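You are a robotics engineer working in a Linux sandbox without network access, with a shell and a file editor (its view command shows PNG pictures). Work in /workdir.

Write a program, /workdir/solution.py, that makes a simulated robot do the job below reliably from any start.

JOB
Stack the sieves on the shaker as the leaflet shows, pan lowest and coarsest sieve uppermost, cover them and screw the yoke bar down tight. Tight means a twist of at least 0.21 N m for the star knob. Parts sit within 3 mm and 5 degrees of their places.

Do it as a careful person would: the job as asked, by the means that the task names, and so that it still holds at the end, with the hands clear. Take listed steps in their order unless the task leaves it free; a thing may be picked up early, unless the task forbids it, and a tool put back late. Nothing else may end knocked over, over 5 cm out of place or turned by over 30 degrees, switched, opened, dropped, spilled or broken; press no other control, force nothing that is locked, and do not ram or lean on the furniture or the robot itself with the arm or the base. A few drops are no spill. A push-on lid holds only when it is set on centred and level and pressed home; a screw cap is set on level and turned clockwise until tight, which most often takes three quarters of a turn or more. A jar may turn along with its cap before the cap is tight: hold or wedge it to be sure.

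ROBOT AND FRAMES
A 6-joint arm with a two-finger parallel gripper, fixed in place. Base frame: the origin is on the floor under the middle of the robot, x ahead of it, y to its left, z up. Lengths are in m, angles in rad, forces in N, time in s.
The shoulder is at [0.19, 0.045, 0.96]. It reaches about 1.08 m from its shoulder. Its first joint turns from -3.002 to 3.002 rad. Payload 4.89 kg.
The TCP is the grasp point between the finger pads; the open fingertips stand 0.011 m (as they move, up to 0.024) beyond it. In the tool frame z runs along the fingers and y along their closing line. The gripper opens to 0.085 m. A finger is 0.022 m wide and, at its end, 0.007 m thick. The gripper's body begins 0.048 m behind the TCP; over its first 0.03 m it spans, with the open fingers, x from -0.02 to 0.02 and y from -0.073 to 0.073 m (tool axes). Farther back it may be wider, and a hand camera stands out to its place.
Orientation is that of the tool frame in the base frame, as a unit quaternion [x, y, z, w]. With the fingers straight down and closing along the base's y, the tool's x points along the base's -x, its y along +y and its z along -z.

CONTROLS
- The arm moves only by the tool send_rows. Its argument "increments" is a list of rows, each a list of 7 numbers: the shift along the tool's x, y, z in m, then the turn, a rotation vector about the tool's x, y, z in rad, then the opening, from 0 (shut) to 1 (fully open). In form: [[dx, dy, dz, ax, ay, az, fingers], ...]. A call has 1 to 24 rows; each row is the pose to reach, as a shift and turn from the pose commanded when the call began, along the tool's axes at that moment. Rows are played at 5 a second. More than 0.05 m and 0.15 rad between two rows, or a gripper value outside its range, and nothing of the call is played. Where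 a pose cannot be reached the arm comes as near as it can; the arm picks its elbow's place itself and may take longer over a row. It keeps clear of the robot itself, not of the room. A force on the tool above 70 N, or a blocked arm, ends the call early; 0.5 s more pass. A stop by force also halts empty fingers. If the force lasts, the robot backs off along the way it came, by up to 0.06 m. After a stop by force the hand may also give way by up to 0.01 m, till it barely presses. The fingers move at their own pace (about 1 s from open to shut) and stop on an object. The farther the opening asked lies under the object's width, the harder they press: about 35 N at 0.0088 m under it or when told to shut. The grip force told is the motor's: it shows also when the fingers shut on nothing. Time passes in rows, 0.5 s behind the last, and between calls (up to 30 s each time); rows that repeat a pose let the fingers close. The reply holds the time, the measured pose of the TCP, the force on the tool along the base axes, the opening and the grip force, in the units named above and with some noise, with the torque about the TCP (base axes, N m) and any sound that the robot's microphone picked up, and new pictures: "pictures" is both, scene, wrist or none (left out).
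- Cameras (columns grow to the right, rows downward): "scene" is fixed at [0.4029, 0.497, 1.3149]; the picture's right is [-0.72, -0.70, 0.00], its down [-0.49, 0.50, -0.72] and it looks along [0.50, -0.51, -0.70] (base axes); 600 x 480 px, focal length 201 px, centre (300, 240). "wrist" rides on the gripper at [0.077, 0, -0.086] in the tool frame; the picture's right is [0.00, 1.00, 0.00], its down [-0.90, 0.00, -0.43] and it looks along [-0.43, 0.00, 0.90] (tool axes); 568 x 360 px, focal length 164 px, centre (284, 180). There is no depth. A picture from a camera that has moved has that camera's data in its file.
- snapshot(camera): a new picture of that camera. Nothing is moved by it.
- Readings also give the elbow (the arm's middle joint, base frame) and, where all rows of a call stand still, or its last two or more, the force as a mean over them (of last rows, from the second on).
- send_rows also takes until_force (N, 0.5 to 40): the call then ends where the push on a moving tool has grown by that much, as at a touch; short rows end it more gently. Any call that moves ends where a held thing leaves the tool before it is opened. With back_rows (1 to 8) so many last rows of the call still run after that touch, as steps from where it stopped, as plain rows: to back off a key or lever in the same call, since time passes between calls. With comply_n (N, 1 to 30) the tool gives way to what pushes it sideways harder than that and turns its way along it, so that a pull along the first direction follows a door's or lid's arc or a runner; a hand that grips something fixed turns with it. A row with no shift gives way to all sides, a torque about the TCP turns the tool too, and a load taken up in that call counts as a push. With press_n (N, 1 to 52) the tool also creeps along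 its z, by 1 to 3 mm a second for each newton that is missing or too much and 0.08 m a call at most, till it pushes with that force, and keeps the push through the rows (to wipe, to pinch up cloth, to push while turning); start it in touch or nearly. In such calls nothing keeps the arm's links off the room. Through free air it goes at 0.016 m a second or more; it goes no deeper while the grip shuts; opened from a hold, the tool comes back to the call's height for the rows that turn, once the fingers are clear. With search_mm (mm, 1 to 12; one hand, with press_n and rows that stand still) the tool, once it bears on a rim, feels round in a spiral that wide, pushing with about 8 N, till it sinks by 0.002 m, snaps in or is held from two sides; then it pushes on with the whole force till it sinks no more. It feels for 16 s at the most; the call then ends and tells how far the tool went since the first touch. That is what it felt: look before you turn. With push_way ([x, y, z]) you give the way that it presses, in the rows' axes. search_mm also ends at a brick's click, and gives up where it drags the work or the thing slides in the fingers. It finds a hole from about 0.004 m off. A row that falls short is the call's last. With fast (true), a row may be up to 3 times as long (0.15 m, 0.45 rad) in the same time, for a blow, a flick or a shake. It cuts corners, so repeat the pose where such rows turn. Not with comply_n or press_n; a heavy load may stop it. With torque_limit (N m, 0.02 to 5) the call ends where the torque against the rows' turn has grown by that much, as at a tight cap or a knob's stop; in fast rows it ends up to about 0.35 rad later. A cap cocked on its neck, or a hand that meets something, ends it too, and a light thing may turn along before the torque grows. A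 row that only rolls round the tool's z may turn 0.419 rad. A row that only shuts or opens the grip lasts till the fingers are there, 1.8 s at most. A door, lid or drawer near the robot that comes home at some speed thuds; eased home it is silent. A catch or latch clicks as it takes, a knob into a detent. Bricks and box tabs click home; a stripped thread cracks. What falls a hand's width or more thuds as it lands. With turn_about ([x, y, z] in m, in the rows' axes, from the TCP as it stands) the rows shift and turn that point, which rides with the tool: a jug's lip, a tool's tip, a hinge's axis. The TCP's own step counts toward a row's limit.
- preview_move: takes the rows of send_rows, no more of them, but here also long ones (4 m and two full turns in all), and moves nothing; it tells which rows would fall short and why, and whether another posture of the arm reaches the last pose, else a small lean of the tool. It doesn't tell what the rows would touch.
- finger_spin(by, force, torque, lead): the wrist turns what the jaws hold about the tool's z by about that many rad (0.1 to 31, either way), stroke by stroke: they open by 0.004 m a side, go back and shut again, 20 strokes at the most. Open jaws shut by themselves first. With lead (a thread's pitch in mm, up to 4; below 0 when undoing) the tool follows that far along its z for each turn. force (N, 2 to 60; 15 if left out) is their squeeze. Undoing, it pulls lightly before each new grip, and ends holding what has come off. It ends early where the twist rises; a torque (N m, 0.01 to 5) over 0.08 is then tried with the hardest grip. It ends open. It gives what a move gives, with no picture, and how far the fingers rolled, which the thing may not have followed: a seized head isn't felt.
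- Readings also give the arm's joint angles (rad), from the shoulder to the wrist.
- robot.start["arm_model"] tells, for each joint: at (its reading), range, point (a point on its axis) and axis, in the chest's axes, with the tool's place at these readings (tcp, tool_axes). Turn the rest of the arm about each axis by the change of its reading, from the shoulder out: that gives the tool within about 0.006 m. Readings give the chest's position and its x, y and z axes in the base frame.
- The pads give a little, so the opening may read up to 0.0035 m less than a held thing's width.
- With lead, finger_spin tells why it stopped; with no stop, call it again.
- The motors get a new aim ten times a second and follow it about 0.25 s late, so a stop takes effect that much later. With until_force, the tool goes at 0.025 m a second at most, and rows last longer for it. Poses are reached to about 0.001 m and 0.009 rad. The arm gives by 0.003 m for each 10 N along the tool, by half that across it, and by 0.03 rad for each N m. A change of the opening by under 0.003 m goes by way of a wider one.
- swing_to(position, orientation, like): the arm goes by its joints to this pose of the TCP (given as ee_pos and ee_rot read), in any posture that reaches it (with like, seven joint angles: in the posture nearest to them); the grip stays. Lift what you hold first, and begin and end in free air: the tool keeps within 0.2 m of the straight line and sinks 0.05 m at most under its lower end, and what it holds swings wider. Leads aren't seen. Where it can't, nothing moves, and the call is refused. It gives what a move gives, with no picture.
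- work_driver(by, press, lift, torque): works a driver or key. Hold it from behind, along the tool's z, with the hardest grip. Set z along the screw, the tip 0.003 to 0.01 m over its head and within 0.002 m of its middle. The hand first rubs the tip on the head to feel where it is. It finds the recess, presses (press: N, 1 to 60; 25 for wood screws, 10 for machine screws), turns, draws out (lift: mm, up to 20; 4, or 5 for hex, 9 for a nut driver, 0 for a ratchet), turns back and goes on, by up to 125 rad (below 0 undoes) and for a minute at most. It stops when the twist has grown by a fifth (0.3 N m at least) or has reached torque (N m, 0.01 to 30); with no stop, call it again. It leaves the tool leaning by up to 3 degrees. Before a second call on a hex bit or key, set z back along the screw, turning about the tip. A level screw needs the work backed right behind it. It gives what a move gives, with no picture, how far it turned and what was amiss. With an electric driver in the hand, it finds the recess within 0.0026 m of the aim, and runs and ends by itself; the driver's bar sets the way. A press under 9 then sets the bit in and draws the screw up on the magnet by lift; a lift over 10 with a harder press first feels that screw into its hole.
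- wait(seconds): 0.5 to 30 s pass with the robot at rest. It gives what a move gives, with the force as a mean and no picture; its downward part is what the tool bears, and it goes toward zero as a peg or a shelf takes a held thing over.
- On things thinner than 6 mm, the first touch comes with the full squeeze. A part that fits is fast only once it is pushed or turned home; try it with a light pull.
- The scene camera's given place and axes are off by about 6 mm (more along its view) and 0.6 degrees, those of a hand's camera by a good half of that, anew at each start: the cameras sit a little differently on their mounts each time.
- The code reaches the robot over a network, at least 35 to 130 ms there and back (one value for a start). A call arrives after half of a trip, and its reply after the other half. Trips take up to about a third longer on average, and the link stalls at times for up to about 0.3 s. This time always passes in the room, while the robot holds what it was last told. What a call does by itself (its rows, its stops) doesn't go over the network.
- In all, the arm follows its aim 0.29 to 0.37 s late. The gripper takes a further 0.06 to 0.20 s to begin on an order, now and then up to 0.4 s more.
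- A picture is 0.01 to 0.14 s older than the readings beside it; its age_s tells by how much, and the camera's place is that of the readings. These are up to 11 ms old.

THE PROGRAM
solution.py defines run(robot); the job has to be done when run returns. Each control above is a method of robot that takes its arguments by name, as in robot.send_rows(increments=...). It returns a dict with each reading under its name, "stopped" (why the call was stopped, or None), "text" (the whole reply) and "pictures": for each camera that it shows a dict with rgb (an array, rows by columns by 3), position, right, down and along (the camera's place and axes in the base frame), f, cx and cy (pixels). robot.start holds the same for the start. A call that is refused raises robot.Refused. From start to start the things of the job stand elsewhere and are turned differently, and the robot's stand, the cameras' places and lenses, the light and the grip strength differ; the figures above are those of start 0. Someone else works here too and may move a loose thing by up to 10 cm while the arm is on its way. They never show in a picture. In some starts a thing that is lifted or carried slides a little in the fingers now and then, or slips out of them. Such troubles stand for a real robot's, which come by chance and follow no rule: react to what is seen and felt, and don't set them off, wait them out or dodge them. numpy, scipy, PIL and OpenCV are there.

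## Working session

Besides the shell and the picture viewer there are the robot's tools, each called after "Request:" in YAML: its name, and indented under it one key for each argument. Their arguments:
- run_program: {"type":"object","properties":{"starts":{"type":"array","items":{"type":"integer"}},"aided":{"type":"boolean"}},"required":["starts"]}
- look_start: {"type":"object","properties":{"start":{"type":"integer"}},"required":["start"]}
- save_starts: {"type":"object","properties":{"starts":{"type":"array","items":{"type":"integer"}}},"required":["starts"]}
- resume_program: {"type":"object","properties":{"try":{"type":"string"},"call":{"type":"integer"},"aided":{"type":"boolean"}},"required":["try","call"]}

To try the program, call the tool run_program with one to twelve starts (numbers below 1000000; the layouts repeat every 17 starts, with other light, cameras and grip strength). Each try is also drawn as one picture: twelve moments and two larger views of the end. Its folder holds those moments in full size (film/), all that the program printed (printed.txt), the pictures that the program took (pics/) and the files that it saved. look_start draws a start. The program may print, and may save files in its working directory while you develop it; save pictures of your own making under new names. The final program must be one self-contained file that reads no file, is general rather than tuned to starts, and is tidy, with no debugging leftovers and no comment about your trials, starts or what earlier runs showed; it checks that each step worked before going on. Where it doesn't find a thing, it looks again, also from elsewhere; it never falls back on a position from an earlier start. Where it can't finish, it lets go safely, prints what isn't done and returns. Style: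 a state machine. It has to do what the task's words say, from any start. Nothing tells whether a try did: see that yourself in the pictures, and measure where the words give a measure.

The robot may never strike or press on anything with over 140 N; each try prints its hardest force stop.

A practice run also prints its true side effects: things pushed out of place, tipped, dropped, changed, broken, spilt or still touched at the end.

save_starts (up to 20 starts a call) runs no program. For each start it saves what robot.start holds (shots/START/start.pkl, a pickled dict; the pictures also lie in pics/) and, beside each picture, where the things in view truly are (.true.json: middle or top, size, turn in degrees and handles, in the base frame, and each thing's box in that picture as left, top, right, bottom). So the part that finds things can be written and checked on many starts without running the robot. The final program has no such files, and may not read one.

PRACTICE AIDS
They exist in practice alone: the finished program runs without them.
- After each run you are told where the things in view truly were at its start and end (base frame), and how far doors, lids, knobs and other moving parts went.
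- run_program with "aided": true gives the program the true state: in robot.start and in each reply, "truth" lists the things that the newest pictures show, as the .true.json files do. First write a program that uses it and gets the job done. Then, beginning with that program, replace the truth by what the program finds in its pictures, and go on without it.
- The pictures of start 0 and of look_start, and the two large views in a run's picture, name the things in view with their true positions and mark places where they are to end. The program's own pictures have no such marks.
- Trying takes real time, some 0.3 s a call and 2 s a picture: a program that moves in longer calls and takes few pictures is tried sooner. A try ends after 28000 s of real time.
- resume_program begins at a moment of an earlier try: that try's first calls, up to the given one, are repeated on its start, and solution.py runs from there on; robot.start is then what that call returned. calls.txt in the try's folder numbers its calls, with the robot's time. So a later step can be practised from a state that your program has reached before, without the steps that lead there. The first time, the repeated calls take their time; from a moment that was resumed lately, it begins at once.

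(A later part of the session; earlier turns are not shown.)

```bash
cd /workdir && wc -l src/* && cat src/10_head.py src/20_arm.py
```

```text
   86 src/10_head.py
  172 src/20_arm.py
  187 src/30_view.py
  191 src/40_site.py
  333 src/50_parts.py
  138 src/55_fallen.py
  245 src/60_plan.py
  511 src/70_job.py
 1863 total
"""Stack the sieves on the shaker, cover them and screw the yoke bar down."""
import itertools
from dataclasses import dataclass, field, replace
from enum import Enum, auto

import cv2
import numpy as np
from scipy.ndimage import gaussian_filter1d
from scipy.optimize import least_squares, linear_sum_assignment
from scipy.spatial.transform import Rotation

UP = np.array([0.0, 0.0, 1.0])

# The workplace, in metres.
BENCH_Z = 0.74
HOUSING = (0.200, 0.150)
HOUSING_Z = BENCH_Z + 0.045
PLATE = (0.160, 0.100)
PLATE_Z = BENCH_Z + 0.054
RING_RADIUS = 0.0396
RING_Z = PLATE_Z + 0.003
ROD_OFFSET = 0.062
ROD_TOP = BENCH_Z + 0.238
LEAFLET_WIDTH, LEAFLET_DEPTH, LEAFLET_HEIGHT = 0.42, 0.195, 0.265
LEAFLET_LEAN = np.radians(30)
TRAVEL_Z = BENCH_Z + 0.31

# The hand.
FULL_OPENING = 0.085
HOVER = 0.055
CARRY_HEIGHT = 0.06
MOST_PIVOT = np.radians(8)
LEAST_PITCH, MOST_PITCH = np.radians([-30, 60])

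# The star knobs: the thread's pitch in mm, the twist in N m that they are given (tight is 0.21), and the height
# of the TCP over their foot while they are turned.
THREAD_PITCH = 1.25
TWIST = 0.32
SPIN_HEIGHT = 0.0285


def unit(angle):
    return np.array([np.cos(angle), np.sin(angle), 0.0])


def wrap(angle):
    return (angle + np.pi) % (2 * np.pi) - np.pi


def rotation(vector):
    return Rotation.from_rotvec(vector).as_matrix()


def rotation_vector(matrix):
    return Rotation.from_matrix(matrix).as_rotvec()


def at_height(point, z):
    return np.array([point[0], point[1], z])


def beyond(*gaps):
    """Signed distance from a solid, given the distances beyond its mutually square faces."""
    return np.linalg.norm(np.maximum(gaps, 0), axis=0) + np.minimum(np.max(gaps, axis=0), 0)


def hand_down(yaw, lean=(0.0, 0.0, 0.0)):
    """Tool axes with the fingers down, the camera side towards yaw, leant by a rotation vector."""
    c, s = np.cos(yaw), np.sin(yaw)
    return rotation(lean) @ np.array([[c, s, 0.0], [s, -c, 0.0], [0.0, 0.0, -1.0]])


def lean_of(axis):
    """The rotation vector that takes the vertical to the given upward axis."""
    normal = np.cross(UP, axis)
    size = np.linalg.norm(normal)
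    return normal * (np.arctan2(size, axis[2]) / size if size > 1e-9 else 1.0)


def yaw_and_lean(axes):
    """The inverse of hand_down."""
    lean = lean_of(-axes[:, 2])
    side = rotation(-lean) @ axes[:, 0]
    return np.arctan2(side[1], side[0]), lean


class Kinematics:
    """Where the links lie for a tool pose, with the elbow up and the wrist pointing outwards."""

    FOLDED_REACH, ROOM_BEHIND = 0.14, 0.121

    def __init__(self, start):
        model = start["arm_model"]
        chest = np.array(start["chest axes"])
        points = np.array(model["point"]) @ chest + start["chest position"]
        axes = np.array(model["axis"]) @ chest
        tcp = np.array(model["tcp"]) @ chest + start["chest position"]
        side = axes[1]

        def span(a, b):
            return np.linalg.norm(np.cross(b - a, side))

        wrist = points[5] + axes[5] * ((tcp - points[5]) @ axes[5])
        self.base = at_height(points[0], points[1][2])
        self.upper_arm = span(points[1], points[3])
        self.forearm = span(points[3], points[4])
        self.wrist_link = span(points[4], wrist)
        self.wrist_offset = (wrist - self.base) @ side
        self.forearm_offset = (points[4] - self.base) @ side
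        self.tool_length = np.linalg.norm(tcp - wrist)
        self.roll_limit = model["range"][6][1]

    def heading(self, wrist):
        offset = wrist - self.base
        radius = np.maximum(np.hypot(offset[..., 0], offset[..., 1]), self.wrist_offset + 1e-6)
        return np.arctan2(offset[..., 1], offset[..., 0]) - np.arcsin(self.wrist_offset / radius)

    def middle_yaw(self, place, axes):
        """The yaw at which the last joint is in the middle of its range."""
        return self.heading(place - self.tool_length * axes[:, 2]) + np.pi

    def solve(self, places, axes):
        """Link points from the wrist to the elbow, reach to spare and roll of the last joint."""
        along = axes[:, :, 2]
        wrist = places - self.tool_length * along
        heading = self.heading(wrist)
        ahead = np.stack([np.cos(heading), np.sin(heading), 0 * heading], axis=1)
        side = np.cross(UP, ahead)
        outward = np.cross(along, side)
        outward /= np.linalg.norm(outward, axis=1, keepdims=True)
        knuckle = wrist - self.wrist_link * outward
        end = knuckle - (self.wrist_offset - self.forearm_offset) * side
        radial, rise = np.sum((end - self.base) * ahead, axis=1), end[:, 2] - self.base[2]
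        reach = np.hypot(radial, rise)
        cosine = (self.upper_arm ** 2 + reach ** 2 - self.forearm ** 2) / (2 * self.upper_arm * reach)
        pitch = np.arctan2(rise, radial) + np.arccos(np.clip(cosine, -1, 1))
        elbow = self.base + self.forearm_offset * side + self.upper_arm * (
            ahead * np.cos(pitch)[:, None] + UP * np.sin(pitch)[:, None])
        roll = np.arctan2(np.sum(outward * axes[:, :, 1], axis=1), -np.sum(outward * axes[:, :, 0], axis=1))
        spare = np.minimum.reduce([self.upper_arm + self.forearm - reach, reach - self.FOLDED_REACH,
                                   self.upper_arm * np.cos(pitch) + self.ROOM_BEHIND])
        return (wrist, knuckle, end, elbow), spare, roll

    def reachable(self, places, axes, reach_margin=0.008, roll_margin=0.12):
        _, spare, roll = self.solve(places, axes)
        return (spare > reach_margin) & (np.abs(roll) < self.roll_limit - roll_margin)

    def within_reach(self, place, axes):
        """The place, moved towards the robot or away from it as far as is needed to reach it."""
        shares = np.array(sorted(np.arange(-60, 61) / 100, key=abs))
        places = place + np.outer(shares, at_height(place - self.base, 0.0))
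        return places[np.argmax(self.solve(places, np.tile(axes, (len(places), 1, 1)))[1] > 0.02)]

    def between(self, start, goal, step=0.04, turn=0.13):
        """Poses along the straight way from start to goal; the wrist keeps inside its range."""
        ends = []
        for place, axes in (start, goal):
            yaw, lean = yaw_and_lean(axes)
            middle = self.middle_yaw(place, axes)
            ends.append((middle + wrap(yaw - middle), lean))
        (yaw0, lean0), (yaw1, lean1) = ends
        shift = goal[0] - start[0]
        rows = max(np.linalg.norm(shift) / step, np.hypot(yaw1 - yaw0, np.linalg.norm(lean1 - lean0)) / turn)
        speeds = np.ones(max(1, int(np.ceil(rows))))
        if rows > 1.5:
            speeds = np.r_[0.4, speeds, 0.5, 0.2]
        share = np.cumsum(speeds) / speeds.sum()
        leans = rotation(lean0 + np.outer(share, lean1 - lean0))
        yaws = rotation(np.outer(yaw0 + share * (yaw1 - yaw0), UP))
        return start[0] + np.outer(share, shift), leans @ yaws @ hand_down(0.0)


class Arm:
    """Sends rows, and keeps track of the measured pose and of the commanded one (the aim)."""

    MAX_ROWS = 22

    def __init__(self, robot):
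        self.robot = robot
        self.kinematics = Kinematics(robot.start)
        self.fingers = min(1.0, robot.start["opening"] / FULL_OPENING)
        self.absorb(robot.start)
        self.aim_at_measured()

    def absorb(self, reading):
        self.reading = reading
        self.place = np.array(reading["ee_pos"])
        self.axes = Rotation.from_quat(reading["ee_rot"]).as_matrix()
        self.opening = reading["opening"]
        self.stopped = reading["stopped"]

    def aim_at_measured(self):
        self.aim, self.aim_axes, self.arrivals = self.place.copy(), self.axes.copy(), 1

    def refine_aim(self):
        """The arm stops a little beside its aim, each time otherwise: the aim is the mean of where it stops."""
        self.arrivals = min(self.arrivals + 1, 5)
        self.aim = self.aim + (self.place - self.aim) / self.arrivals
        self.aim_axes = rotation(rotation_vector(self.axes @ self.aim_axes.T) / self.arrivals) @ self.aim_axes

    @property
    def pose(self):
        return self.aim, self.aim_axes

    def follow(self, places, axes, rest=1, **options):
        """Play the poses; False if the arm was stopped or fell short."""
        for first in range(0, len(places), self.MAX_ROWS):
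            chunk = slice(first, first + self.MAX_ROWS)
            shifts = (places[chunk] - self.aim) @ self.aim_axes
            turns = rotation_vector(self.aim_axes.T @ axes[chunk])
            rows = [[*map(float, shift), *map(float, turn), self.fingers] for shift, turn in zip(shifts, turns)]
            if first + self.MAX_ROWS >= len(places):
                rows += [rows[-1]] * rest
            self.absorb(self.robot.send_rows(increments=rows, **options))
            self.aim, self.aim_axes = places[chunk][-1].copy(), axes[chunk][-1].copy()
            astray = (np.linalg.norm(self.place - self.aim) > 0.02 or "out of reach" in self.reading["text"]
                      or np.linalg.norm(rotation_vector(self.axes @ self.aim_axes.T)) > 0.08)
            if self.stopped or astray:
                self.aim_at_measured()
                return False
        self.refine_aim()
        return True

    def move(self, place, axes=None, step=0.04, rest=1):
        goal = (np.asarray(place, float), self.aim_axes if axes is None else axes)
        return self.follow(*self.kinematics.between(self.pose, goal, step), rest=rest)

    def shift(self, offset, **options):
        return self.move(self.aim + offset, **options)

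    def feel(self, offset, force=4.0, step=0.002):
        """Shift at an even, slow pace until the push on the tool has grown by force; True at a touch."""
        rows = int(np.ceil(np.linalg.norm(offset) / step))
        places = self.aim + np.outer(np.arange(1, rows + 1) / rows, offset)
        return not self.follow(places, np.tile(self.aim_axes, (rows, 1, 1)), until_force=force)

    def press(self, force, rows=12):
        """Push along the fingers for a while, giving way to the sides; returns how far the tool sank."""
        height = self.place[2]
        self.absorb(self.robot.send_rows(increments=[[0.0] * 6 + [self.fingers]] * rows, press_n=force, comply_n=1.0))
        self.aim_at_measured()
        return height - self.place[2]

    def set_opening(self, width):
        self.fingers = float(np.clip(width / FULL_OPENING, 0.0, 1.0))
        return self.shift(np.zeros(3), rest=2)

    def rest(self, seconds=0.5):
        self.absorb(self.robot.wait(seconds=seconds))

    def spin(self, **options):
        self.absorb(self.robot.finger_spin(**options))
        self.fingers = min(1.0, self.opening / FULL_OPENING)
        self.aim_at_measured()

    def picture(self):
        return self.robot.snapshot(camera="wrist")["pictures"]["wrist"]
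```

```bash
cd /workdir && cat src/60_plan.py
```

```text
def hand_spheres(opening):
    """Spheres (x, y, z, radius) round the gripper and its camera, in the tool frame."""
    half, tip = opening / 2, fingertip_depth(opening)
    spheres = [(0.0, 0.0, z, 0.04) for z in (-0.105, -0.14, -0.175, -0.21)]
    spheres += [(0.083, 0.0, -0.10, 0.03), (0.05, 0.0, -0.12, 0.025)]
    for side in (1, -1):
        spheres += [(x, side * (half + 0.004), tip - back, 0.006) for x in (-0.006, 0.006) for back in (0.005, 0.018)]
        spheres += [(0.0, side * (half + 0.014), tip - 0.045, 0.018), (0.0, side * (0.4 * half + 0.038), -0.07, 0.02)]
    return np.array(spheres)


def part_spheres(shape, pose):
    """Spheres that outline a part."""
    if shape.length:
        radius = 0.01
        points = np.outer(np.linspace(-0.07, 0.07, 9), [1.0, 0.0, 0.0]) + UP * radius
    else:
        radius = 0.006
        points = np.vstack([circle(shape.radius - radius, z, 16)[0] for z in (radius, shape.height - radius)])
    return np.c_[pose[0] + points @ pose[1].T, np.full(len(points), radius)]


def compose(outer, inner):
    return outer[0] + outer[1] @ inner[0], outer[1] @ inner[1]


def inverse(pose):
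    return -pose[0] @ pose[1], pose[1].T


def raised(pose, height):
    return pose[0] + UP * height, pose[1]


def backed(pose, distance):
    """A tool pose drawn back along the fingers."""
    return pose[0] - pose[1][:, 2] * distance, pose[1]


def set_down_axes(held_axes):
    """Tool axes that stand a held part upright, or else lay it on its side, as far as the hand can pitch."""
    pitch = wrap(np.arctan2(held_axes[0, 2], -held_axes[2, 2]) - 0.25) + 0.25
    if LEAST_PITCH - 0.1 < pitch < MOST_PITCH + 0.1:
        return held_axes.T
    reached = np.clip(pitch - np.sign(pitch) * np.pi / 2, LEAST_PITCH, MOST_PITCH)
    return held_axes.T @ rotation([0.0, reached - pitch, 0.0])


def holds(part):
    """Tool poses at which the fingers can be shut on a part from its upper side, with their costs."""
    shape = part.shape
    yaws = (0.0, np.pi) if shape.length else np.radians(np.arange(0, 360, 10))
    rolls = (0, 6, -6, 12, -12) if shape.length else (0,)
    for yaw, pitch, roll in itertools.product(yaws, np.radians([0, 10, -10, 20, -20, 30, -30]), np.radians(rolls)):
        upright = hand_down(yaw)
        place = upright @ (shape.grip * [1.0, 1.0, -1.0]) + UP * (0.005 * abs(pitch) + 0.02 * abs(roll))
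        place, axes = compose(part.pose, (place, upright @ rotation([roll, pitch, 0.0])))
        if LEAST_PITCH - 0.1 < np.arctan2(axes[2, 0], -axes[2, 2]) < MOST_PITCH + 0.1 and abs(axes[2, 1]) < 0.5:
            yield (place, axes), 1.5 * bool(pitch or roll) + abs(pitch) + 3 * abs(axes[2, 1])


def righting_holds(knob):
    """Tool poses that pinch the head of a toppled knob; the further they can right it, the less they cost."""
    head, floor = knob.place + knob.axes[:, 2] * KNOB_HEAD_Z, lowest_point(KNOB, knob.pose)
    tip = fingertip_depth(KNOB.width)
    for yaw, pitch in itertools.product(np.radians(np.arange(0, 360, 10)), np.linspace(LEAST_PITCH, MOST_PITCH, 7)):
        closing = knob.axes @ unit(yaw)
        if abs(closing[2]) > 0.15:
            continue
        axes = np.stack([np.cross(UP, closing), closing, closing * closing[2] - UP], axis=1)
        axes = axes / np.linalg.norm(axes, axis=0) @ rotation([0.0, pitch, 0.0])
        place = head - axes @ [-0.0055 * np.sign(pitch) * (head[2] - floor < 0.008), 0.0, tip - 0.004]
        lowest = place[2] + tip * axes[2, 2] - 0.011 * abs(axes[2, 0])
        held = axes.T @ knob.axes
        tilt_left = np.arccos(np.clip((set_down_axes(held) @ held)[2, 2], -1.0, 1.0))
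        yield (place + UP * max(floor + 0.0015 - lowest, 0.0), axes), 4 * tilt_left + abs(pitch) + 5 * abs(closing[2])


def turning_cost(axes, near):
    """Favours tool axes like the given ones, if any are given."""
    return 0.0 if near is None else 2.0 * np.linalg.norm(axes - near)


@dataclass
class Site:
    """What stands on the bench, and ways of the arm between it."""
    kinematics: Kinematics
    shaker: Shaker
    leaflet: Leaflet
    loose: list = field(default_factory=list)
    fitted: list = field(default_factory=list)
    link_radius: float = 0.054

    def solids(self, over=BENCH_Z):
        """Corners of the solids that may hide what lies at a height."""
        solids = [self.leaflet.corners(), self.shaker.corners()]
        for part in self.fitted:
            spheres = part_spheres(part.shape, part.pose)
            solids.append(np.vstack([spheres[:, :3] + spheres[:, 3:] * way for way in (*np.eye(3), *-np.eye(3))]))
        return [corners for corners in solids if corners[:, 2].max() > over]

    def on_bench(self, points):
        """Whether places lie over the part of the bench that the arm works on."""
        across, back, _ = np.moveaxis((points - self.shaker.centre) @ self.shaker.axes, -1, 0)
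        return (np.abs(across) < 0.6) & (back > -0.2) & (back < 0.4)

    def distance(self, points, ignore=()):
        across, back, z = np.moveaxis((points - self.shaker.centre) @ self.shaker.axes, -1, 0)
        gaps = [beyond(np.abs(across) - HOUSING[0] / 2, np.abs(back) - HOUSING[1] / 2, z - PLATE_Z - 0.004),
                beyond(np.hypot(np.abs(across) - ROD_OFFSET, back) - 0.008, z - ROD_TOP),
                self.leaflet.distance(points)]
        return np.min(gaps + [part.distance(points) for part in self.loose + self.fitted if part not in ignore], axis=0)

    def clearance(self, places, axes, spheres, ignore=()):
        """For each tool pose, the least gap between the arm and the room; -1 where it is out of reach."""
        (wrist, knuckle, end, elbow), _, _ = self.kinematics.solve(places, axes)
        links = [wrist, (wrist + knuckle) / 2, knuckle, (knuckle + end) / 2, end]
        links += [end + share * (elbow - end) for share in (-0.1, *np.linspace(0.15, 1.0, 7))]
        points = np.concatenate([places[:, None] + spheres[:, :3] @ np.swapaxes(axes, 1, 2), np.stack(links, 1)], 1)
        radii = np.r_[spheres[:, 3], np.full(len(links), self.link_radius)]
        over_bench = np.where(radii > 0.015, points[..., 2] - BENCH_Z, 1.0)
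        gaps = np.minimum(self.distance(points, ignore), over_bench) - radii
        return np.where(self.kinematics.reachable(places, axes), gaps.min(axis=1), -1.0)

    def best_pose(self, poses, costs, opening, ignore=(), least=0.004):
        """The tool pose that can be gone to and left with most room and least cost; None if none has room."""
        places, axes = (np.array([pose[i] for pose in poses]) for i in (0, 1))
        offsets = [0.0] + [share * HOVER * way for share in (0.33, 0.67, 1.0) for way in (UP, -axes[:, :, 2])]
        gaps = np.min([self.clearance(places + offset, axes, hand_spheres(opening), ignore) for offset in offsets], 0)
        _, spare, roll = self.kinematics.solve(places + UP * HOVER, axes)
        merit = (np.minimum(gaps, 0.03) / 0.03 + 0.5 * np.minimum(spare, 0.04) / 0.04 - 0.02 * roll ** 2
                 - np.asarray(costs) - 100 * (gaps < least))
        return poses[np.argmax(merit)] if gaps.max() >= least else None

    def grasp_pose(self, part, upright_only=False, near=None):
        """A tool pose at which to shut the fingers on a part; the hand leans only where it must."""
        choices = [(pose, cost + turning_cost(pose[1], near))
                   for pose, cost in (righting_holds if part.shape is KNOB and part.tilt > 0.2 else holds)(part)
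                   if pose[1][2, 2] < -0.999 or not upright_only]
        return self.best_pose(*zip(*choices), part.shape.approach_width, [part]) if choices else None

    def set_down_pose(self, part, grip, near):
        """A tool pose that puts a held part on the bench nearby, at a place where it can be taken again."""
        shape = part.shape
        turned = [rotation(UP * yaw) @ set_down_axes(grip[1]) for yaw in np.radians(np.arange(0, 360, 20))]
        costs = [0.1 * turning_cost(axes, near) for axes in turned]
        foot_z = BENCH_Z - lowest_point(shape, (np.zeros(3), turned[0] @ grip[1]))
        spots = np.array([self.shaker.point(across, back, foot_z) for across in np.arange(-0.44, 0.45, 0.02)
                          for back in np.arange(-0.12, 0.11, 0.02)])
        room = self.distance(spots, [part]) - max(shape.radius, shape.length / 2)
        merit = 3 * np.minimum(room, 0.05) - np.linalg.norm(spots - part.place, axis=1)
        usable = (room > 0.025) & (np.linalg.norm((spots - self.kinematics.base)[:, :2], axis=1) < 0.84)
        for spot in spots[usable][np.argsort(-merit[usable])]:
            poses = [(spot - axes @ grip[0], axes) for axes in turned]
            tool = self.best_pose(poses, costs, shape.approach_width, [part], 0.012)
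            if tool is None:
                continue
            trial = Part(shape, *compose(tool, grip))
            without_part = replace(self, loose=[other for other in self.loose if other is not part])
            if without_part.grasp_pose(trial, upright_only=trial.standing):
                return tool
        return None

    def view_poses(self, place, height, count):
        """Rings of tool poses over a place, evenly spread in yaw, as places and axes."""
        turns = np.radians(np.arange(0, 360 // count, 15))[:, None] + np.arange(count) * 2 * np.pi / count
        axes = np.array([[hand_down(yaw) for yaw in ring] for ring in turns])
        places = [self.kinematics.within_reach(place + UP * height, axes[0, 0])] * turns.size
        return np.reshape(places, (*turns.shape, 3)), axes

    def view_room(self, place, height, count):
        """The least clearance of each ring of view poses."""
        places, axes = self.view_poses(place, height, count)
        gaps = self.clearance(places.reshape(-1, 3), axes.reshape(-1, 3, 3), hand_spheres(FULL_OPENING))
        return np.minimum(gaps.reshape(-1, count).min(axis=1), 0.02)

    def viewpoints(self, place, height, count):
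        """The lowest ring of view poses that has room, in the order in which the wrist passes them."""
        for height in np.arange(height, TRAVEL_Z + 0.05 - place[2], 0.02):
            room = self.view_room(place, height, count)
            if room.max() > 0.012:
                places, axes = (ring[np.argmax(room)] for ring in self.view_poses(place, height, count))
                return [(places[i], axes[i]) for i in np.argsort(self.kinematics.solve(places, axes)[2])]
        return []

    def unexplained(self, views, grid, shape):
        """Places on the bench or the shaker at which the views show something like the shape that is not known."""
        if shape.length:
            return []
        found = []
        for floor in (BENCH_Z, PLATE_Z):
            points = grid.points(floor + shape.height / 2)
            score = Mosaic(views, grid, self.solids(floor)).heaps(shape, points[0, 0, 2] - BENCH_Z)
            across, back, _ = np.moveaxis(np.abs((points - self.shaker.centre) @ self.shaker.axes), -1, 0)
            score *= self.on_bench(points) & ((floor > BENCH_Z) == ((across < HOUSING[0] / 2) & (back < HOUSING[1] / 2)))
            for part in self.loose + self.fitted:
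                score *= part.distance(points) > 0.5 * shape.radius
            while score.max() > 0.35:
                found.append((score.max(), points[peak(score)]))
                score[np.linalg.norm(points - found[-1][1], axis=-1) < 2.5 * shape.radius] = 0.0
        return [place for _, place in sorted(found, key=lambda heap: -heap[0])[:3]]

    def detours(self, start, goal, laden):
        """Lists of places to pass on the way, the better ones first. A load is kept low for as long as it can be."""
        if laden:
            away = at_height(start - goal, 0.0)
            sides = [[]] + [[self.shaker.point(across, back, start[2])]
                            for back in (-0.14, 0.0) for across in (0.24, -0.24)]
            if goal[2] > start[2] + 0.01:
                for distance, side in itertools.product((0.14, 0.19), sides):
                    for direction in (away / (np.linalg.norm(away) + 1e-9), unit(self.shaker.front)):
                        foot = at_height(goal + distance * direction, start[2])
                        yield side + [foot, at_height(foot, goal[2])]
            else:
                for side in sides:
                    yield side + [at_height(goal, start[2])]
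        yield []
        for z in (BENCH_Z + 0.16, TRAVEL_Z, TRAVEL_Z + 0.06):
            z = max(z, start[2], goal[2])
            yield [at_height(start, z), at_height(goal, z)]
            yield [at_height(start, z), self.shaker.point(0.0, -0.15, z), at_height(goal, z)]

    def route(self, start, goal, spheres, laden=False, ignore=()):
        """Tool poses along a way that keeps clear of everything known; None if there is none."""
        ends = self.clearance(*(np.array([start[i], goal[i]]) for i in (0, 1)), spheres, ignore)
        wanted, best = min(0.025, ends.min() - 0.001), (min(0.003, ends[0] - 0.001), None)
        for stops in self.detours(start[0], goal[0], laden):
            for turning_leg in range(len(stops) + 1):
                turned = [goal[1] if i >= turning_leg else start[1] for i in range(len(stops))]
                poses = [start, *((self.kinematics.within_reach(*stop), stop[1]) for stop in zip(stops, turned)), goal]
                legs = [self.kinematics.between(a, b, 0.012) for a, b in zip(poses, poses[1:])]
                gap = self.clearance(*map(np.concatenate, zip(*legs)), spheres, ignore).min()
                if gap > best[0]:
                    best = (gap, poses)
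                if best[0] >= wanted and best[1]:
                    break
            else:
                continue
            break
        if best[1] is None:
            return None
        legs = [self.kinematics.between(a, b, 0.03 if laden else 0.04) for a, b in zip(best[1], best[1][1:])]
        return tuple(map(np.concatenate, zip(*legs)))
```

```bash
cd /workdir && cat src/70_job.py
```

```text
class State(Enum):
    SURVEY = auto()
    ADJUST = auto()
    CHOOSE = auto()
    SEARCH = auto()
    EXAMINE = auto()
    APPROACH = auto()
    GRASP = auto()
    SET_DOWN = auto()
    CARRY = auto()
    SEAT = auto()
    SCREW = auto()
    INSPECT = auto()
    TIGHTEN = auto()
    GIVE_UP = auto()
    FINISH = auto()


class Stuck(Exception):
    """The job cannot go on."""


@dataclass
class Step:
    """A part to be fitted: the height of its foot when seated, and how far it sinks after it could first touch."""
    name: str
    shape: Shape
    seat_z: float
    sink: float
    side: int = 0
    setbacks: int = 0


def leaflet_steps():
    steps = [Step(name, SIEVE, PLATE_Z + i * SIEVE_PITCH, SKIRT) for i, name in enumerate(SIEVE_NAMES)]
    steps.append(Step("cover", COVER, PLATE_Z + 5 * SIEVE_PITCH, SKIRT))
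    yoke_z = steps[-1].seat_z + COVER.height
    steps.append(Step("yoke bar", YOKE, yoke_z, ROD_TOP - yoke_z))
    return steps + [Step("star knob", KNOB, ROD_TOP - 0.004, 0.004, side) for side in (1, -1)]


class Job:
    """The state machine. Each state has the method of its name, which returns the next state."""

    MAX_SETBACKS = 14

    def __init__(self, robot):
        self.robot = robot
        self.arm = Arm(robot)
        self.camera = Camera()
        self.steps = leaflet_steps()
        self.site = None
        self.suspects = []
        self.part = None
        self.grip = None
        self.grip_quality = 0.0

    def run(self, state=State.SURVEY):
        while state is not None:
            try:
                state = getattr(self, state.name.lower())()
            except (Stuck, self.robot.Refused) as trouble:
                print(f"Cannot go on: {trouble}")
                state = {State.GIVE_UP: State.FINISH, State.FINISH: None}.get(state, State.GIVE_UP)

    @property
    def step(self):
        return self.steps[0]

    def setback(self, trouble, state):
        """Note that the present step has gone wrong, and go on with the given state if it may be tried again."""
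        print(f"{self.step.name}: {trouble}")
        self.step.setbacks += 1
        if self.step.setbacks > self.MAX_SETBACKS:
            raise Stuck(trouble)
        return state

    # Moving and looking.

    def travel(self, goal):
        """Go to a tool pose by a clear way, with whatever is held; False if there is none or the arm was stopped."""
        arm = self.arm
        spheres = hand_spheres(max(arm.opening, arm.fingers * FULL_OPENING))
        if self.grip is not None:
            spheres = np.vstack([spheres, part_spheres(self.part.shape, self.grip)])
        way = self.site.route(arm.pose, goal, spheres, self.grip is not None, [self.part])
        if way is None:
            return False
        arrived = arm.follow(*way)
        self.heed_contact()
        return arrived

    def heed_contact(self):
        """Where a link of the arm has met something, keep the links farther off from now on."""
        if "blocked" in (self.arm.stopped or ""):
            self.site.link_radius = min(self.site.link_radius + 0.01, 0.08)

    def rise(self):
        arm = self.arm
        if arm.place[2] < TRAVEL_Z - 0.005:
            axes = hand_down(yaw_and_lean(arm.axes)[0])
            place = arm.kinematics.within_reach(at_height(arm.place, TRAVEL_Z), axes)
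            if not (self.site and self.travel((place, axes))):
                arm.move(arm.kinematics.within_reach(at_height(arm.place, TRAVEL_Z), arm.axes))

    def look(self):
        return View(self.arm.picture(), self.camera, self.arm.place, self.arm.axes, self.arm.opening)

    def look_from_above(self, place, yaw, pitch=0.0):
        """A view from over everything on the bench."""
        axes = hand_down(yaw) @ rotation([0.0, pitch, 0.0])
        self.arm.move(self.arm.kinematics.within_reach(place, axes), axes, rest=2)
        return self.look()

    def look_along_bench(self, shaker, back=-0.10, turn=0.0):
        yaw = shaker.front + turn
        return [self.look_from_above(shaker.point(across, back, TRAVEL_Z) - 0.077 * unit(yaw), yaw)
                for across in (0.4, 0.2, -0.2, -0.4)]

    def look_round_shaker(self, shaker, turn=0.0):
        over = at_height(shaker.centre, TRAVEL_Z)
        middle = self.arm.kinematics.middle_yaw(over, hand_down(0.0)) + turn
        return [self.look_from_above(over - 0.04 * unit(middle + yaw), middle + yaw, pitch)
                for yaw, pitch in np.radians([(150, 0), (90, -15), (30, 15), (-30, -20), (-90, 15), (-150, 0)])]

    def look_round(self, place, height, count):
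        """Close views of a place from evenly spread sides, with the open hand over it."""
        self.arm.fingers, views = 1.0, []
        for pose in self.site.viewpoints(place, height, count):
            if self.travel(pose):
                self.arm.rest()
                views.append(self.look())
        return views

    # Finding parts.

    def missing(self):
        """Whether fewer parts of the present kind are known than are still needed."""
        shape = self.step.shape
        return sum(part.shape is shape for part in self.site.loose) < sum(step.shape is shape for step in self.steps)

    def take_stock(self, views):
        """Replace the list of loose parts by those that the views show standing on the bench."""
        site = self.site
        grid = Grid(site.shaker.centre, 0.64, 0.002)
        mosaic = Mosaic(views, grid, site.solids())
        wanted = [step.shape for step in self.steps]
        covers = mosaic.find(COVER, wanted.count(COVER), 0.45)
        sieves = [sieve for sieve in mosaic.find(SIEVE, 8, 0.2)
                  if all(np.linalg.norm(sieve.place - cover.place) > 0.06 for cover in covers)]
        names = [step.name for step in self.steps if step.shape is SIEVE]
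        likeness = [sieve_likeness(views, sieve.pose)[len(SIEVE_NAMES) - len(names):] + sieve.score for sieve in sieves]
        site.loose = covers + mosaic.find(YOKE, wanted.count(YOKE), 0.55) + mosaic.find(KNOB, wanted.count(KNOB), 0.5)
        for i, j in zip(*linear_sum_assignment(np.reshape(likeness, (len(sieves), len(names))), maximize=True)):
            sieves[i].name = names[j]
            site.loose.append(sieves[i])
        self.suspects = site.unexplained(views, grid, self.step.shape) if self.missing() else []

    def look_closely(self):
        """Find the present part standing near where it was last seen; else note where it may lie toppled."""
        site, part, shape, view = self.site, self.part, self.part.shape, self.look()
        grid = Grid(part.place, 0.14 + shape.length / 2 + shape.radius, 0.0015)
        others = [other for other in site.loose if other is not part]
        candidates = Mosaic([view], grid, site.solids()).find(shape, 4, 0.15)
        for found in sorted(candidates, key=lambda found: np.linalg.norm(found.place - part.place)):
            if all(np.linalg.norm(found.place - other.place) > 0.015 for other in others):
                if fit_level([view], found).score > 0.55 and right_way_up(view, found):
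                    part.place, part.axes = found.pose
                    return True
        site.loose = others
        self.suspects = site.unexplained([view], grid, shape)[:2]
        return False

    # The part in the hand.

    def still_held(self):
        return abs(self.arm.opening - self.part.shape.width) < 0.003

    def held_pose(self):
        return compose((self.arm.place, self.arm.axes), self.grip)

    def check_grip(self):
        """See how the part lies in the hand now; False if it cannot be made out."""
        view, shape = self.look(), self.part.shape
        for pivoting in (False, True):
            pose, quality = fit_in_hand(view, shape, self.held_pose(), pivoting)
            if quality > 0.75 * self.grip_quality:
                self.grip = between_pads(shape, compose(inverse((self.arm.place, self.arm.axes)), pose))
                return True
        return False

    def let_go(self):
        """Open the fingers and draw them up clear of the part."""
        self.grip = None
        self.arm.set_opening(self.part.shape.approach_width)
        self.arm.shift(UP * HOVER, rest=2)

    def lost(self):
        """After a part has left the hand: it is to be looked for where it fell."""
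        part = self.part
        place, axes = self.held_pose()
        part.place, part.axes = at_height(place, BENCH_Z), rotation(UP * np.arctan2(axes[1, 0], axes[0, 0]))
        self.grip = None
        self.arm.rest(1.0)
        self.arm.shift(UP * 0.03)
        return self.setback("it slipped out of the fingers", State.APPROACH)

    def put_on_bench(self):
        """Bring the held part down on a free place; False if it does not get there."""
        arm = self.arm
        tool = self.site.set_down_pose(self.part, self.grip, arm.axes)
        if tool is None or not self.travel(raised(tool, CARRY_HEIGHT)):
            return False
        arm.feel(-UP * (CARRY_HEIGHT + 0.01), 3.0, 0.0025)
        self.heed_contact()
        return self.still_held() and arm.place[2] < tool[0][2] + 0.02

    # Fitting the part.

    def seat_place(self):
        """Where the foot of the present part is to go."""
        return self.site.shaker.rod(self.step.side, self.step.seat_z)

    def plan_seat(self, near=None):
        """The tool pose that seats the part as it lies in the hand; None if it lies too badly."""
        site, shape, axis = self.site, self.part.shape, self.grip[1][:, 2]
        if axis[2] > -np.cos(MOST_PIVOT) or abs(axis[1]) > 0.04:
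            return None
        yaws = (0.0, np.pi) if shape.length else np.radians(np.arange(0, 360, 5))
        poses = [compose((self.seat_place(), rotation(UP * (site.shaker.yaw + yaw))), inverse(self.grip))
                 for yaw in yaws]
        costs = [turning_cost(axes, near) for _, axes in poses]
        return site.best_pose(poses, costs, shape.approach_width, [self.part, *site.fitted])

    def push_home(self):
        """Lower the part until it bears, and let it find its way in; True if it has gone in."""
        arm, step = self.arm, self.step
        arm.feel(-UP * (step.sink + 0.012), 2.5, 0.0012 if step.sink < 0.02 else 0.002)
        for attempt in range(6):
            if not self.still_held() or (arm.press(4.0) < 0.0007 and attempt > 0):
                break
        if not self.still_held():
            return False
        if step.shape is KNOB:
            return self.held_pose()[0][2] < ROD_TOP + 0.002 and self.caught_on_rod()
        return self.held_pose()[0][2] < step.seat_z + 0.0025

    def caught_on_rod(self):
        """Whether the held knob resists a light push to either side."""
        arm = self.arm
        arm.shift(UP * 0.0006)
        middle, closing = arm.aim, arm.aim_axes[:, 1]
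        caught = all(arm.feel(middle + side * 0.0025 * closing - arm.aim, 5.0, 0.0005) for side in (1, -1))
        if caught:
            arm.move(middle)
            arm.press(4.0, rows=8)
        return caught

    def run_down(self):
        """Turn the knob between the fingers until it is tight; False if it never gets tight."""
        for _ in range(4):
            self.arm.spin(by=20.0, force=15.0, torque=TWIST, lead=THREAD_PITCH)
            if self.arm.stopped:
                return "twist" in self.arm.stopped
        return False

    # The states.

    def survey(self):
        """Find the shaker, calibrate the camera on the scene, and find the leaflet and the parts."""
        base = self.arm.kinematics.base
        for side, turn in ((0.0, 0.0), (0.3, 0.15), (-0.3, -0.15), (0.0, 0.25)):
            overview = self.look_from_above(at_height(base + [0.46, side, 0.0], BENCH_Z + 0.46), np.pi + side)
            shaker = spot_shaker(overview, base)
            if shaker is None:
                continue
            views = [overview, *self.look_along_bench(shaker, turn=turn), *self.look_round_shaker(shaker, turn)]
            self.camera.grey = bench_grey(views, shaker)
            for view in views:
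                view.refresh()
            matches = match_features(views)
            shaker, quality = calibrate(views, matches, shaker)
            leaflet = find_leaflet(matches, shaker) if matches else None
            if quality > 0.35 and leaflet:
                self.site = Site(self.arm.kinematics, shaker, leaflet)
                self.take_stock(views)
                return State.ADJUST
        raise Stuck("the shaker and its leaflet were not found")

    def adjust(self):
        """Correct the camera's place on its mount by close views of a sieve from two opposite sides."""
        site = self.site
        sieves = [part for part in site.loose if part.shape is SIEVE]
        for sieve in sorted(sieves, key=lambda sieve: -site.view_room(sieve.place, 0.068, 2).max())[:3]:
            views = self.look_round(sieve.place, 0.068, 2)
            if len(views) == 2 and correct_mount(views, sieve):
                break
        return State.CHOOSE

    def choose(self):
        """Pick out the part for the next step."""
        self.part = None
        if not self.steps:
            return State.TIGHTEN
        if self.suspects:
            return State.EXAMINE
        step = self.step
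        parts = [part for part in self.site.loose if part.shape is step.shape and part.name in ("", step.name)]
        if not parts:
            return self.setback("not seen", State.SEARCH)
        self.part = max(parts, key=lambda part: self.site.shaker.axes[:, 0] @ part.place * step.side)
        return State.APPROACH

    def search(self):
        """Look over the bench anew, each time from other places."""
        self.part = None
        self.rise()
        self.arm.set_opening(FULL_OPENING)
        shaker, count = self.site.shaker, self.step.setbacks
        views = self.look_along_bench(shaker, (-0.12, 0.02, -0.2)[count % 3], (0.5, -0.5)[count % 2])
        self.take_stock(views + self.look_round_shaker(shaker)[::2])
        return State.CHOOSE

    def examine(self):
        """Look from three sides at the places where the part may lie toppled."""
        site, shape = self.site, self.step.shape
        self.part = None
        while self.suspects:
            place = self.suspects.pop(0)
            views = self.look_round(place, 0.055 + 1.2 * shape.radius, 3)
            if not views:
                continue
            part = come_to_rest(Finder(views, site.solids(place[2])).locate(shape, place))
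            if part.score > 0.4 and all(other.distance(part.middle) > 0.005 for other in site.loose + site.fitted):
                part.name = self.step.name if shape is SIEVE else ""
                site.loose = [other for other in site.loose if not part.name or other.name != part.name] + [part]
                self.part, self.suspects = part, []
                return State.APPROACH
        return self.setback("it is not where it was", State.SEARCH)

    def approach(self):
        """Hover over the part and look at it, until it is found where the hand expects it."""
        part = self.part
        for _ in range(4):
            grasp, expected = self.site.grasp_pose(part), part.place
            if grasp is None:
                return self.setback("there is no room to take hold of it", State.SEARCH)
            self.arm.fingers = part.shape.approach_width / FULL_OPENING
            if not self.travel(backed(grasp, HOVER)):
                return self.setback("the way to it is blocked", State.SEARCH)
            if not part.standing:
                return State.GRASP
            self.arm.rest()
            if not self.look_closely():
                return State.EXAMINE
            if np.linalg.norm(part.place - expected) < 0.012:
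                return State.GRASP
        return self.setback("it is not seen at one place", State.SEARCH)

    def grasp(self):
        """Take hold of the part, see how it lies in the hand, and lift it."""
        arm, part, shape, standing = self.arm, self.part, self.part.shape, self.part.standing
        grasp = self.site.grasp_pose(part, near=arm.axes)
        if grasp is None or not arm.move(*backed(grasp, 0.035)):
            self.heed_contact()
            return self.setback("the hand cannot get over it", State.SEARCH)
        if arm.feel(grasp[0] - arm.aim, 6.0, 0.004):
            self.heed_contact()
            if standing or np.linalg.norm(arm.place - grasp[0]) > 0.005:
                arm.move(*backed(grasp, HOVER))
                return self.retake("the hand met something")
            arm.shift(UP * 0.0015)
        arm.set_opening(0.0)
        view = self.look()
        if not self.still_held() or (standing and fit_level([view], part, 0.004).score < 0.4):
            self.let_go()
            return self.retake("the fingers did not get hold of it")
        if shape is SIEVE and standing:
            likeness = sieve_likeness([view], part.pose)
            if likeness.max() > 0.4 and SIEVE_NAMES[np.argmax(likeness)] != part.name:
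                self.let_go()
                return self.setback("this is another sieve", State.SEARCH)
        self.grip, self.grip_quality = compose(inverse((arm.place, arm.axes)), part.pose), part.score
        if standing:
            self.grip = between_pads(shape, self.grip)
        elif arm.feel(UP * 0.015, 10.0, 0.003) and self.still_held():
            self.let_go()
            return self.retake("it is caught")
        arm.move(arm.kinematics.within_reach(grasp[0] + UP * CARRY_HEIGHT, arm.aim_axes), step=0.02)
        if not self.still_held():
            return self.lost()
        return State.CARRY if standing else State.SET_DOWN

    def retake(self, trouble):
        """Look at the part again before the next try at it."""
        if self.part.standing:
            return self.setback(trouble, State.APPROACH)
        self.doubt()
        return self.setback(trouble, State.EXAMINE)

    def doubt(self):
        """Take the present part off the list, and note its place as one to be examined."""
        self.site.loose.remove(self.part)
        self.suspects = [self.part.middle]

    def set_down(self):
        """Put the part on the bench, as upright as the grip allows, to take it again with a better grip."""
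        part = self.part
        if not self.put_on_bench():
            return self.setback("it does not get to the bench", State.SET_DOWN) if self.still_held() else self.lost()
        part.place, part.axes = self.held_pose()
        self.let_go()
        if part.tilt > 0.3:
            self.doubt()
            return self.setback("it is not upright yet", State.EXAMINE)
        part.place = at_height(part.place, BENCH_Z)
        part.axes = rotation(UP * np.arctan2(part.axes[1, 0], part.axes[0, 0]))
        return State.APPROACH

    def carry(self):
        """Bring the part over its place."""
        tool = self.plan_seat()
        if tool is None:
            return self.setback("the hand leans too much to fit it", State.SET_DOWN)
        arrived = self.travel(raised(tool, self.step.sink + 0.02))
        if not self.still_held():
            return self.lost()
        return State.SEAT if arrived else self.setback("the way to the shaker is blocked", State.SET_DOWN)

    def seat(self):
        """Put the part in its place; where it lands on an edge, lift it and try close by."""
        arm, step = self.arm, self.step
        nudges = [np.zeros(3)] * 2 + [step.shape.funnel * unit(a) for a in np.radians([0, 180, 90, 270])]
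        for nudge in nudges:
            tool = self.plan_seat(arm.axes) if self.check_grip() else None
            if tool is None:
                return self.setback("it lies badly in the fingers", State.SET_DOWN)
            arm.move(tool[0] + tool[1] @ nudge + UP * (step.sink + 0.005), tool[1])
            if self.still_held() and self.push_home():
                if step.shape is KNOB:
                    return State.SCREW
                self.let_go()
                return State.INSPECT
            if self.still_held():
                arm.move(at_height(arm.aim, tool[0][2] + step.sink + 0.010), step=0.01)
            if not self.still_held():
                return self.lost()
        return self.setback("it does not go into its place", State.SET_DOWN)

    def screw(self):
        """Start the knob on its thread, take it at the proper height and run it down its rod."""
        arm, depth = self.arm, self.grip[0][2]
        self.grip = None
        arm.spin(by=5.0, force=15.0, lead=THREAD_PITCH)
        arm.shift(UP * (SPIN_HEIGHT - depth))
        tight = self.run_down()
        self.let_go()
        return State.INSPECT if tight else self.setback("it did not get tight", State.SEARCH)

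    def inspect(self):
        """See that the part sits where it belongs."""
        part, site, place = self.part, self.site, self.seat_place()
        if part.shape is KNOB:
            place[2] = site.fitted[6].place[2] + YOKE.height

        def sits(views):
            part.place, part.axes = place, site.shaker.axes
            return views and fit_level(views, part, 0.004).score > 0.45 and np.linalg.norm(part.place - place) < 0.003

        if not sits([self.look()]) and not sits(self.look_round(place, 0.09, 3)):
            self.doubt()
            return self.setback("it does not sit in its place", State.EXAMINE)
        site.loose.remove(part)
        site.fitted.append(part)
        self.steps.pop(0)
        return State.CHOOSE

    def tighten(self):
        """Try the first knob again, which the second may have eased."""
        arm = self.arm
        self.part = self.site.fitted[-2]
        grasp = self.site.grasp_pose(self.part, upright_only=True)
        if grasp is None or not self.travel(raised(grasp, HOVER)):
            raise Stuck("the first star knob cannot be reached")
        tight = not arm.feel(at_height(grasp[0], self.part.place[2] + SPIN_HEIGHT) - arm.aim, 6.0, 0.004)
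        tight = tight and self.run_down()
        self.let_go()
        if not tight:
            raise Stuck("the first star knob does not get tight")
        return State.FINISH

    def give_up(self):
        """Tell what is not done, and put down what is held."""
        print("Not done:", ", ".join(f"fit the {step.name}" for step in self.steps) or "the last try of the knobs")
        if self.grip is not None:
            if self.still_held() and not self.put_on_bench() and self.still_held():
                self.arm.feel(at_height(self.arm.aim, BENCH_Z) - self.arm.aim, 4.0, 0.004)
            self.let_go()
        return State.FINISH

    def finish(self):
        """Take the hand clear."""
        self.part = self.grip = None
        self.rise()
        return None


def run(robot):
    Job(robot).run()
```

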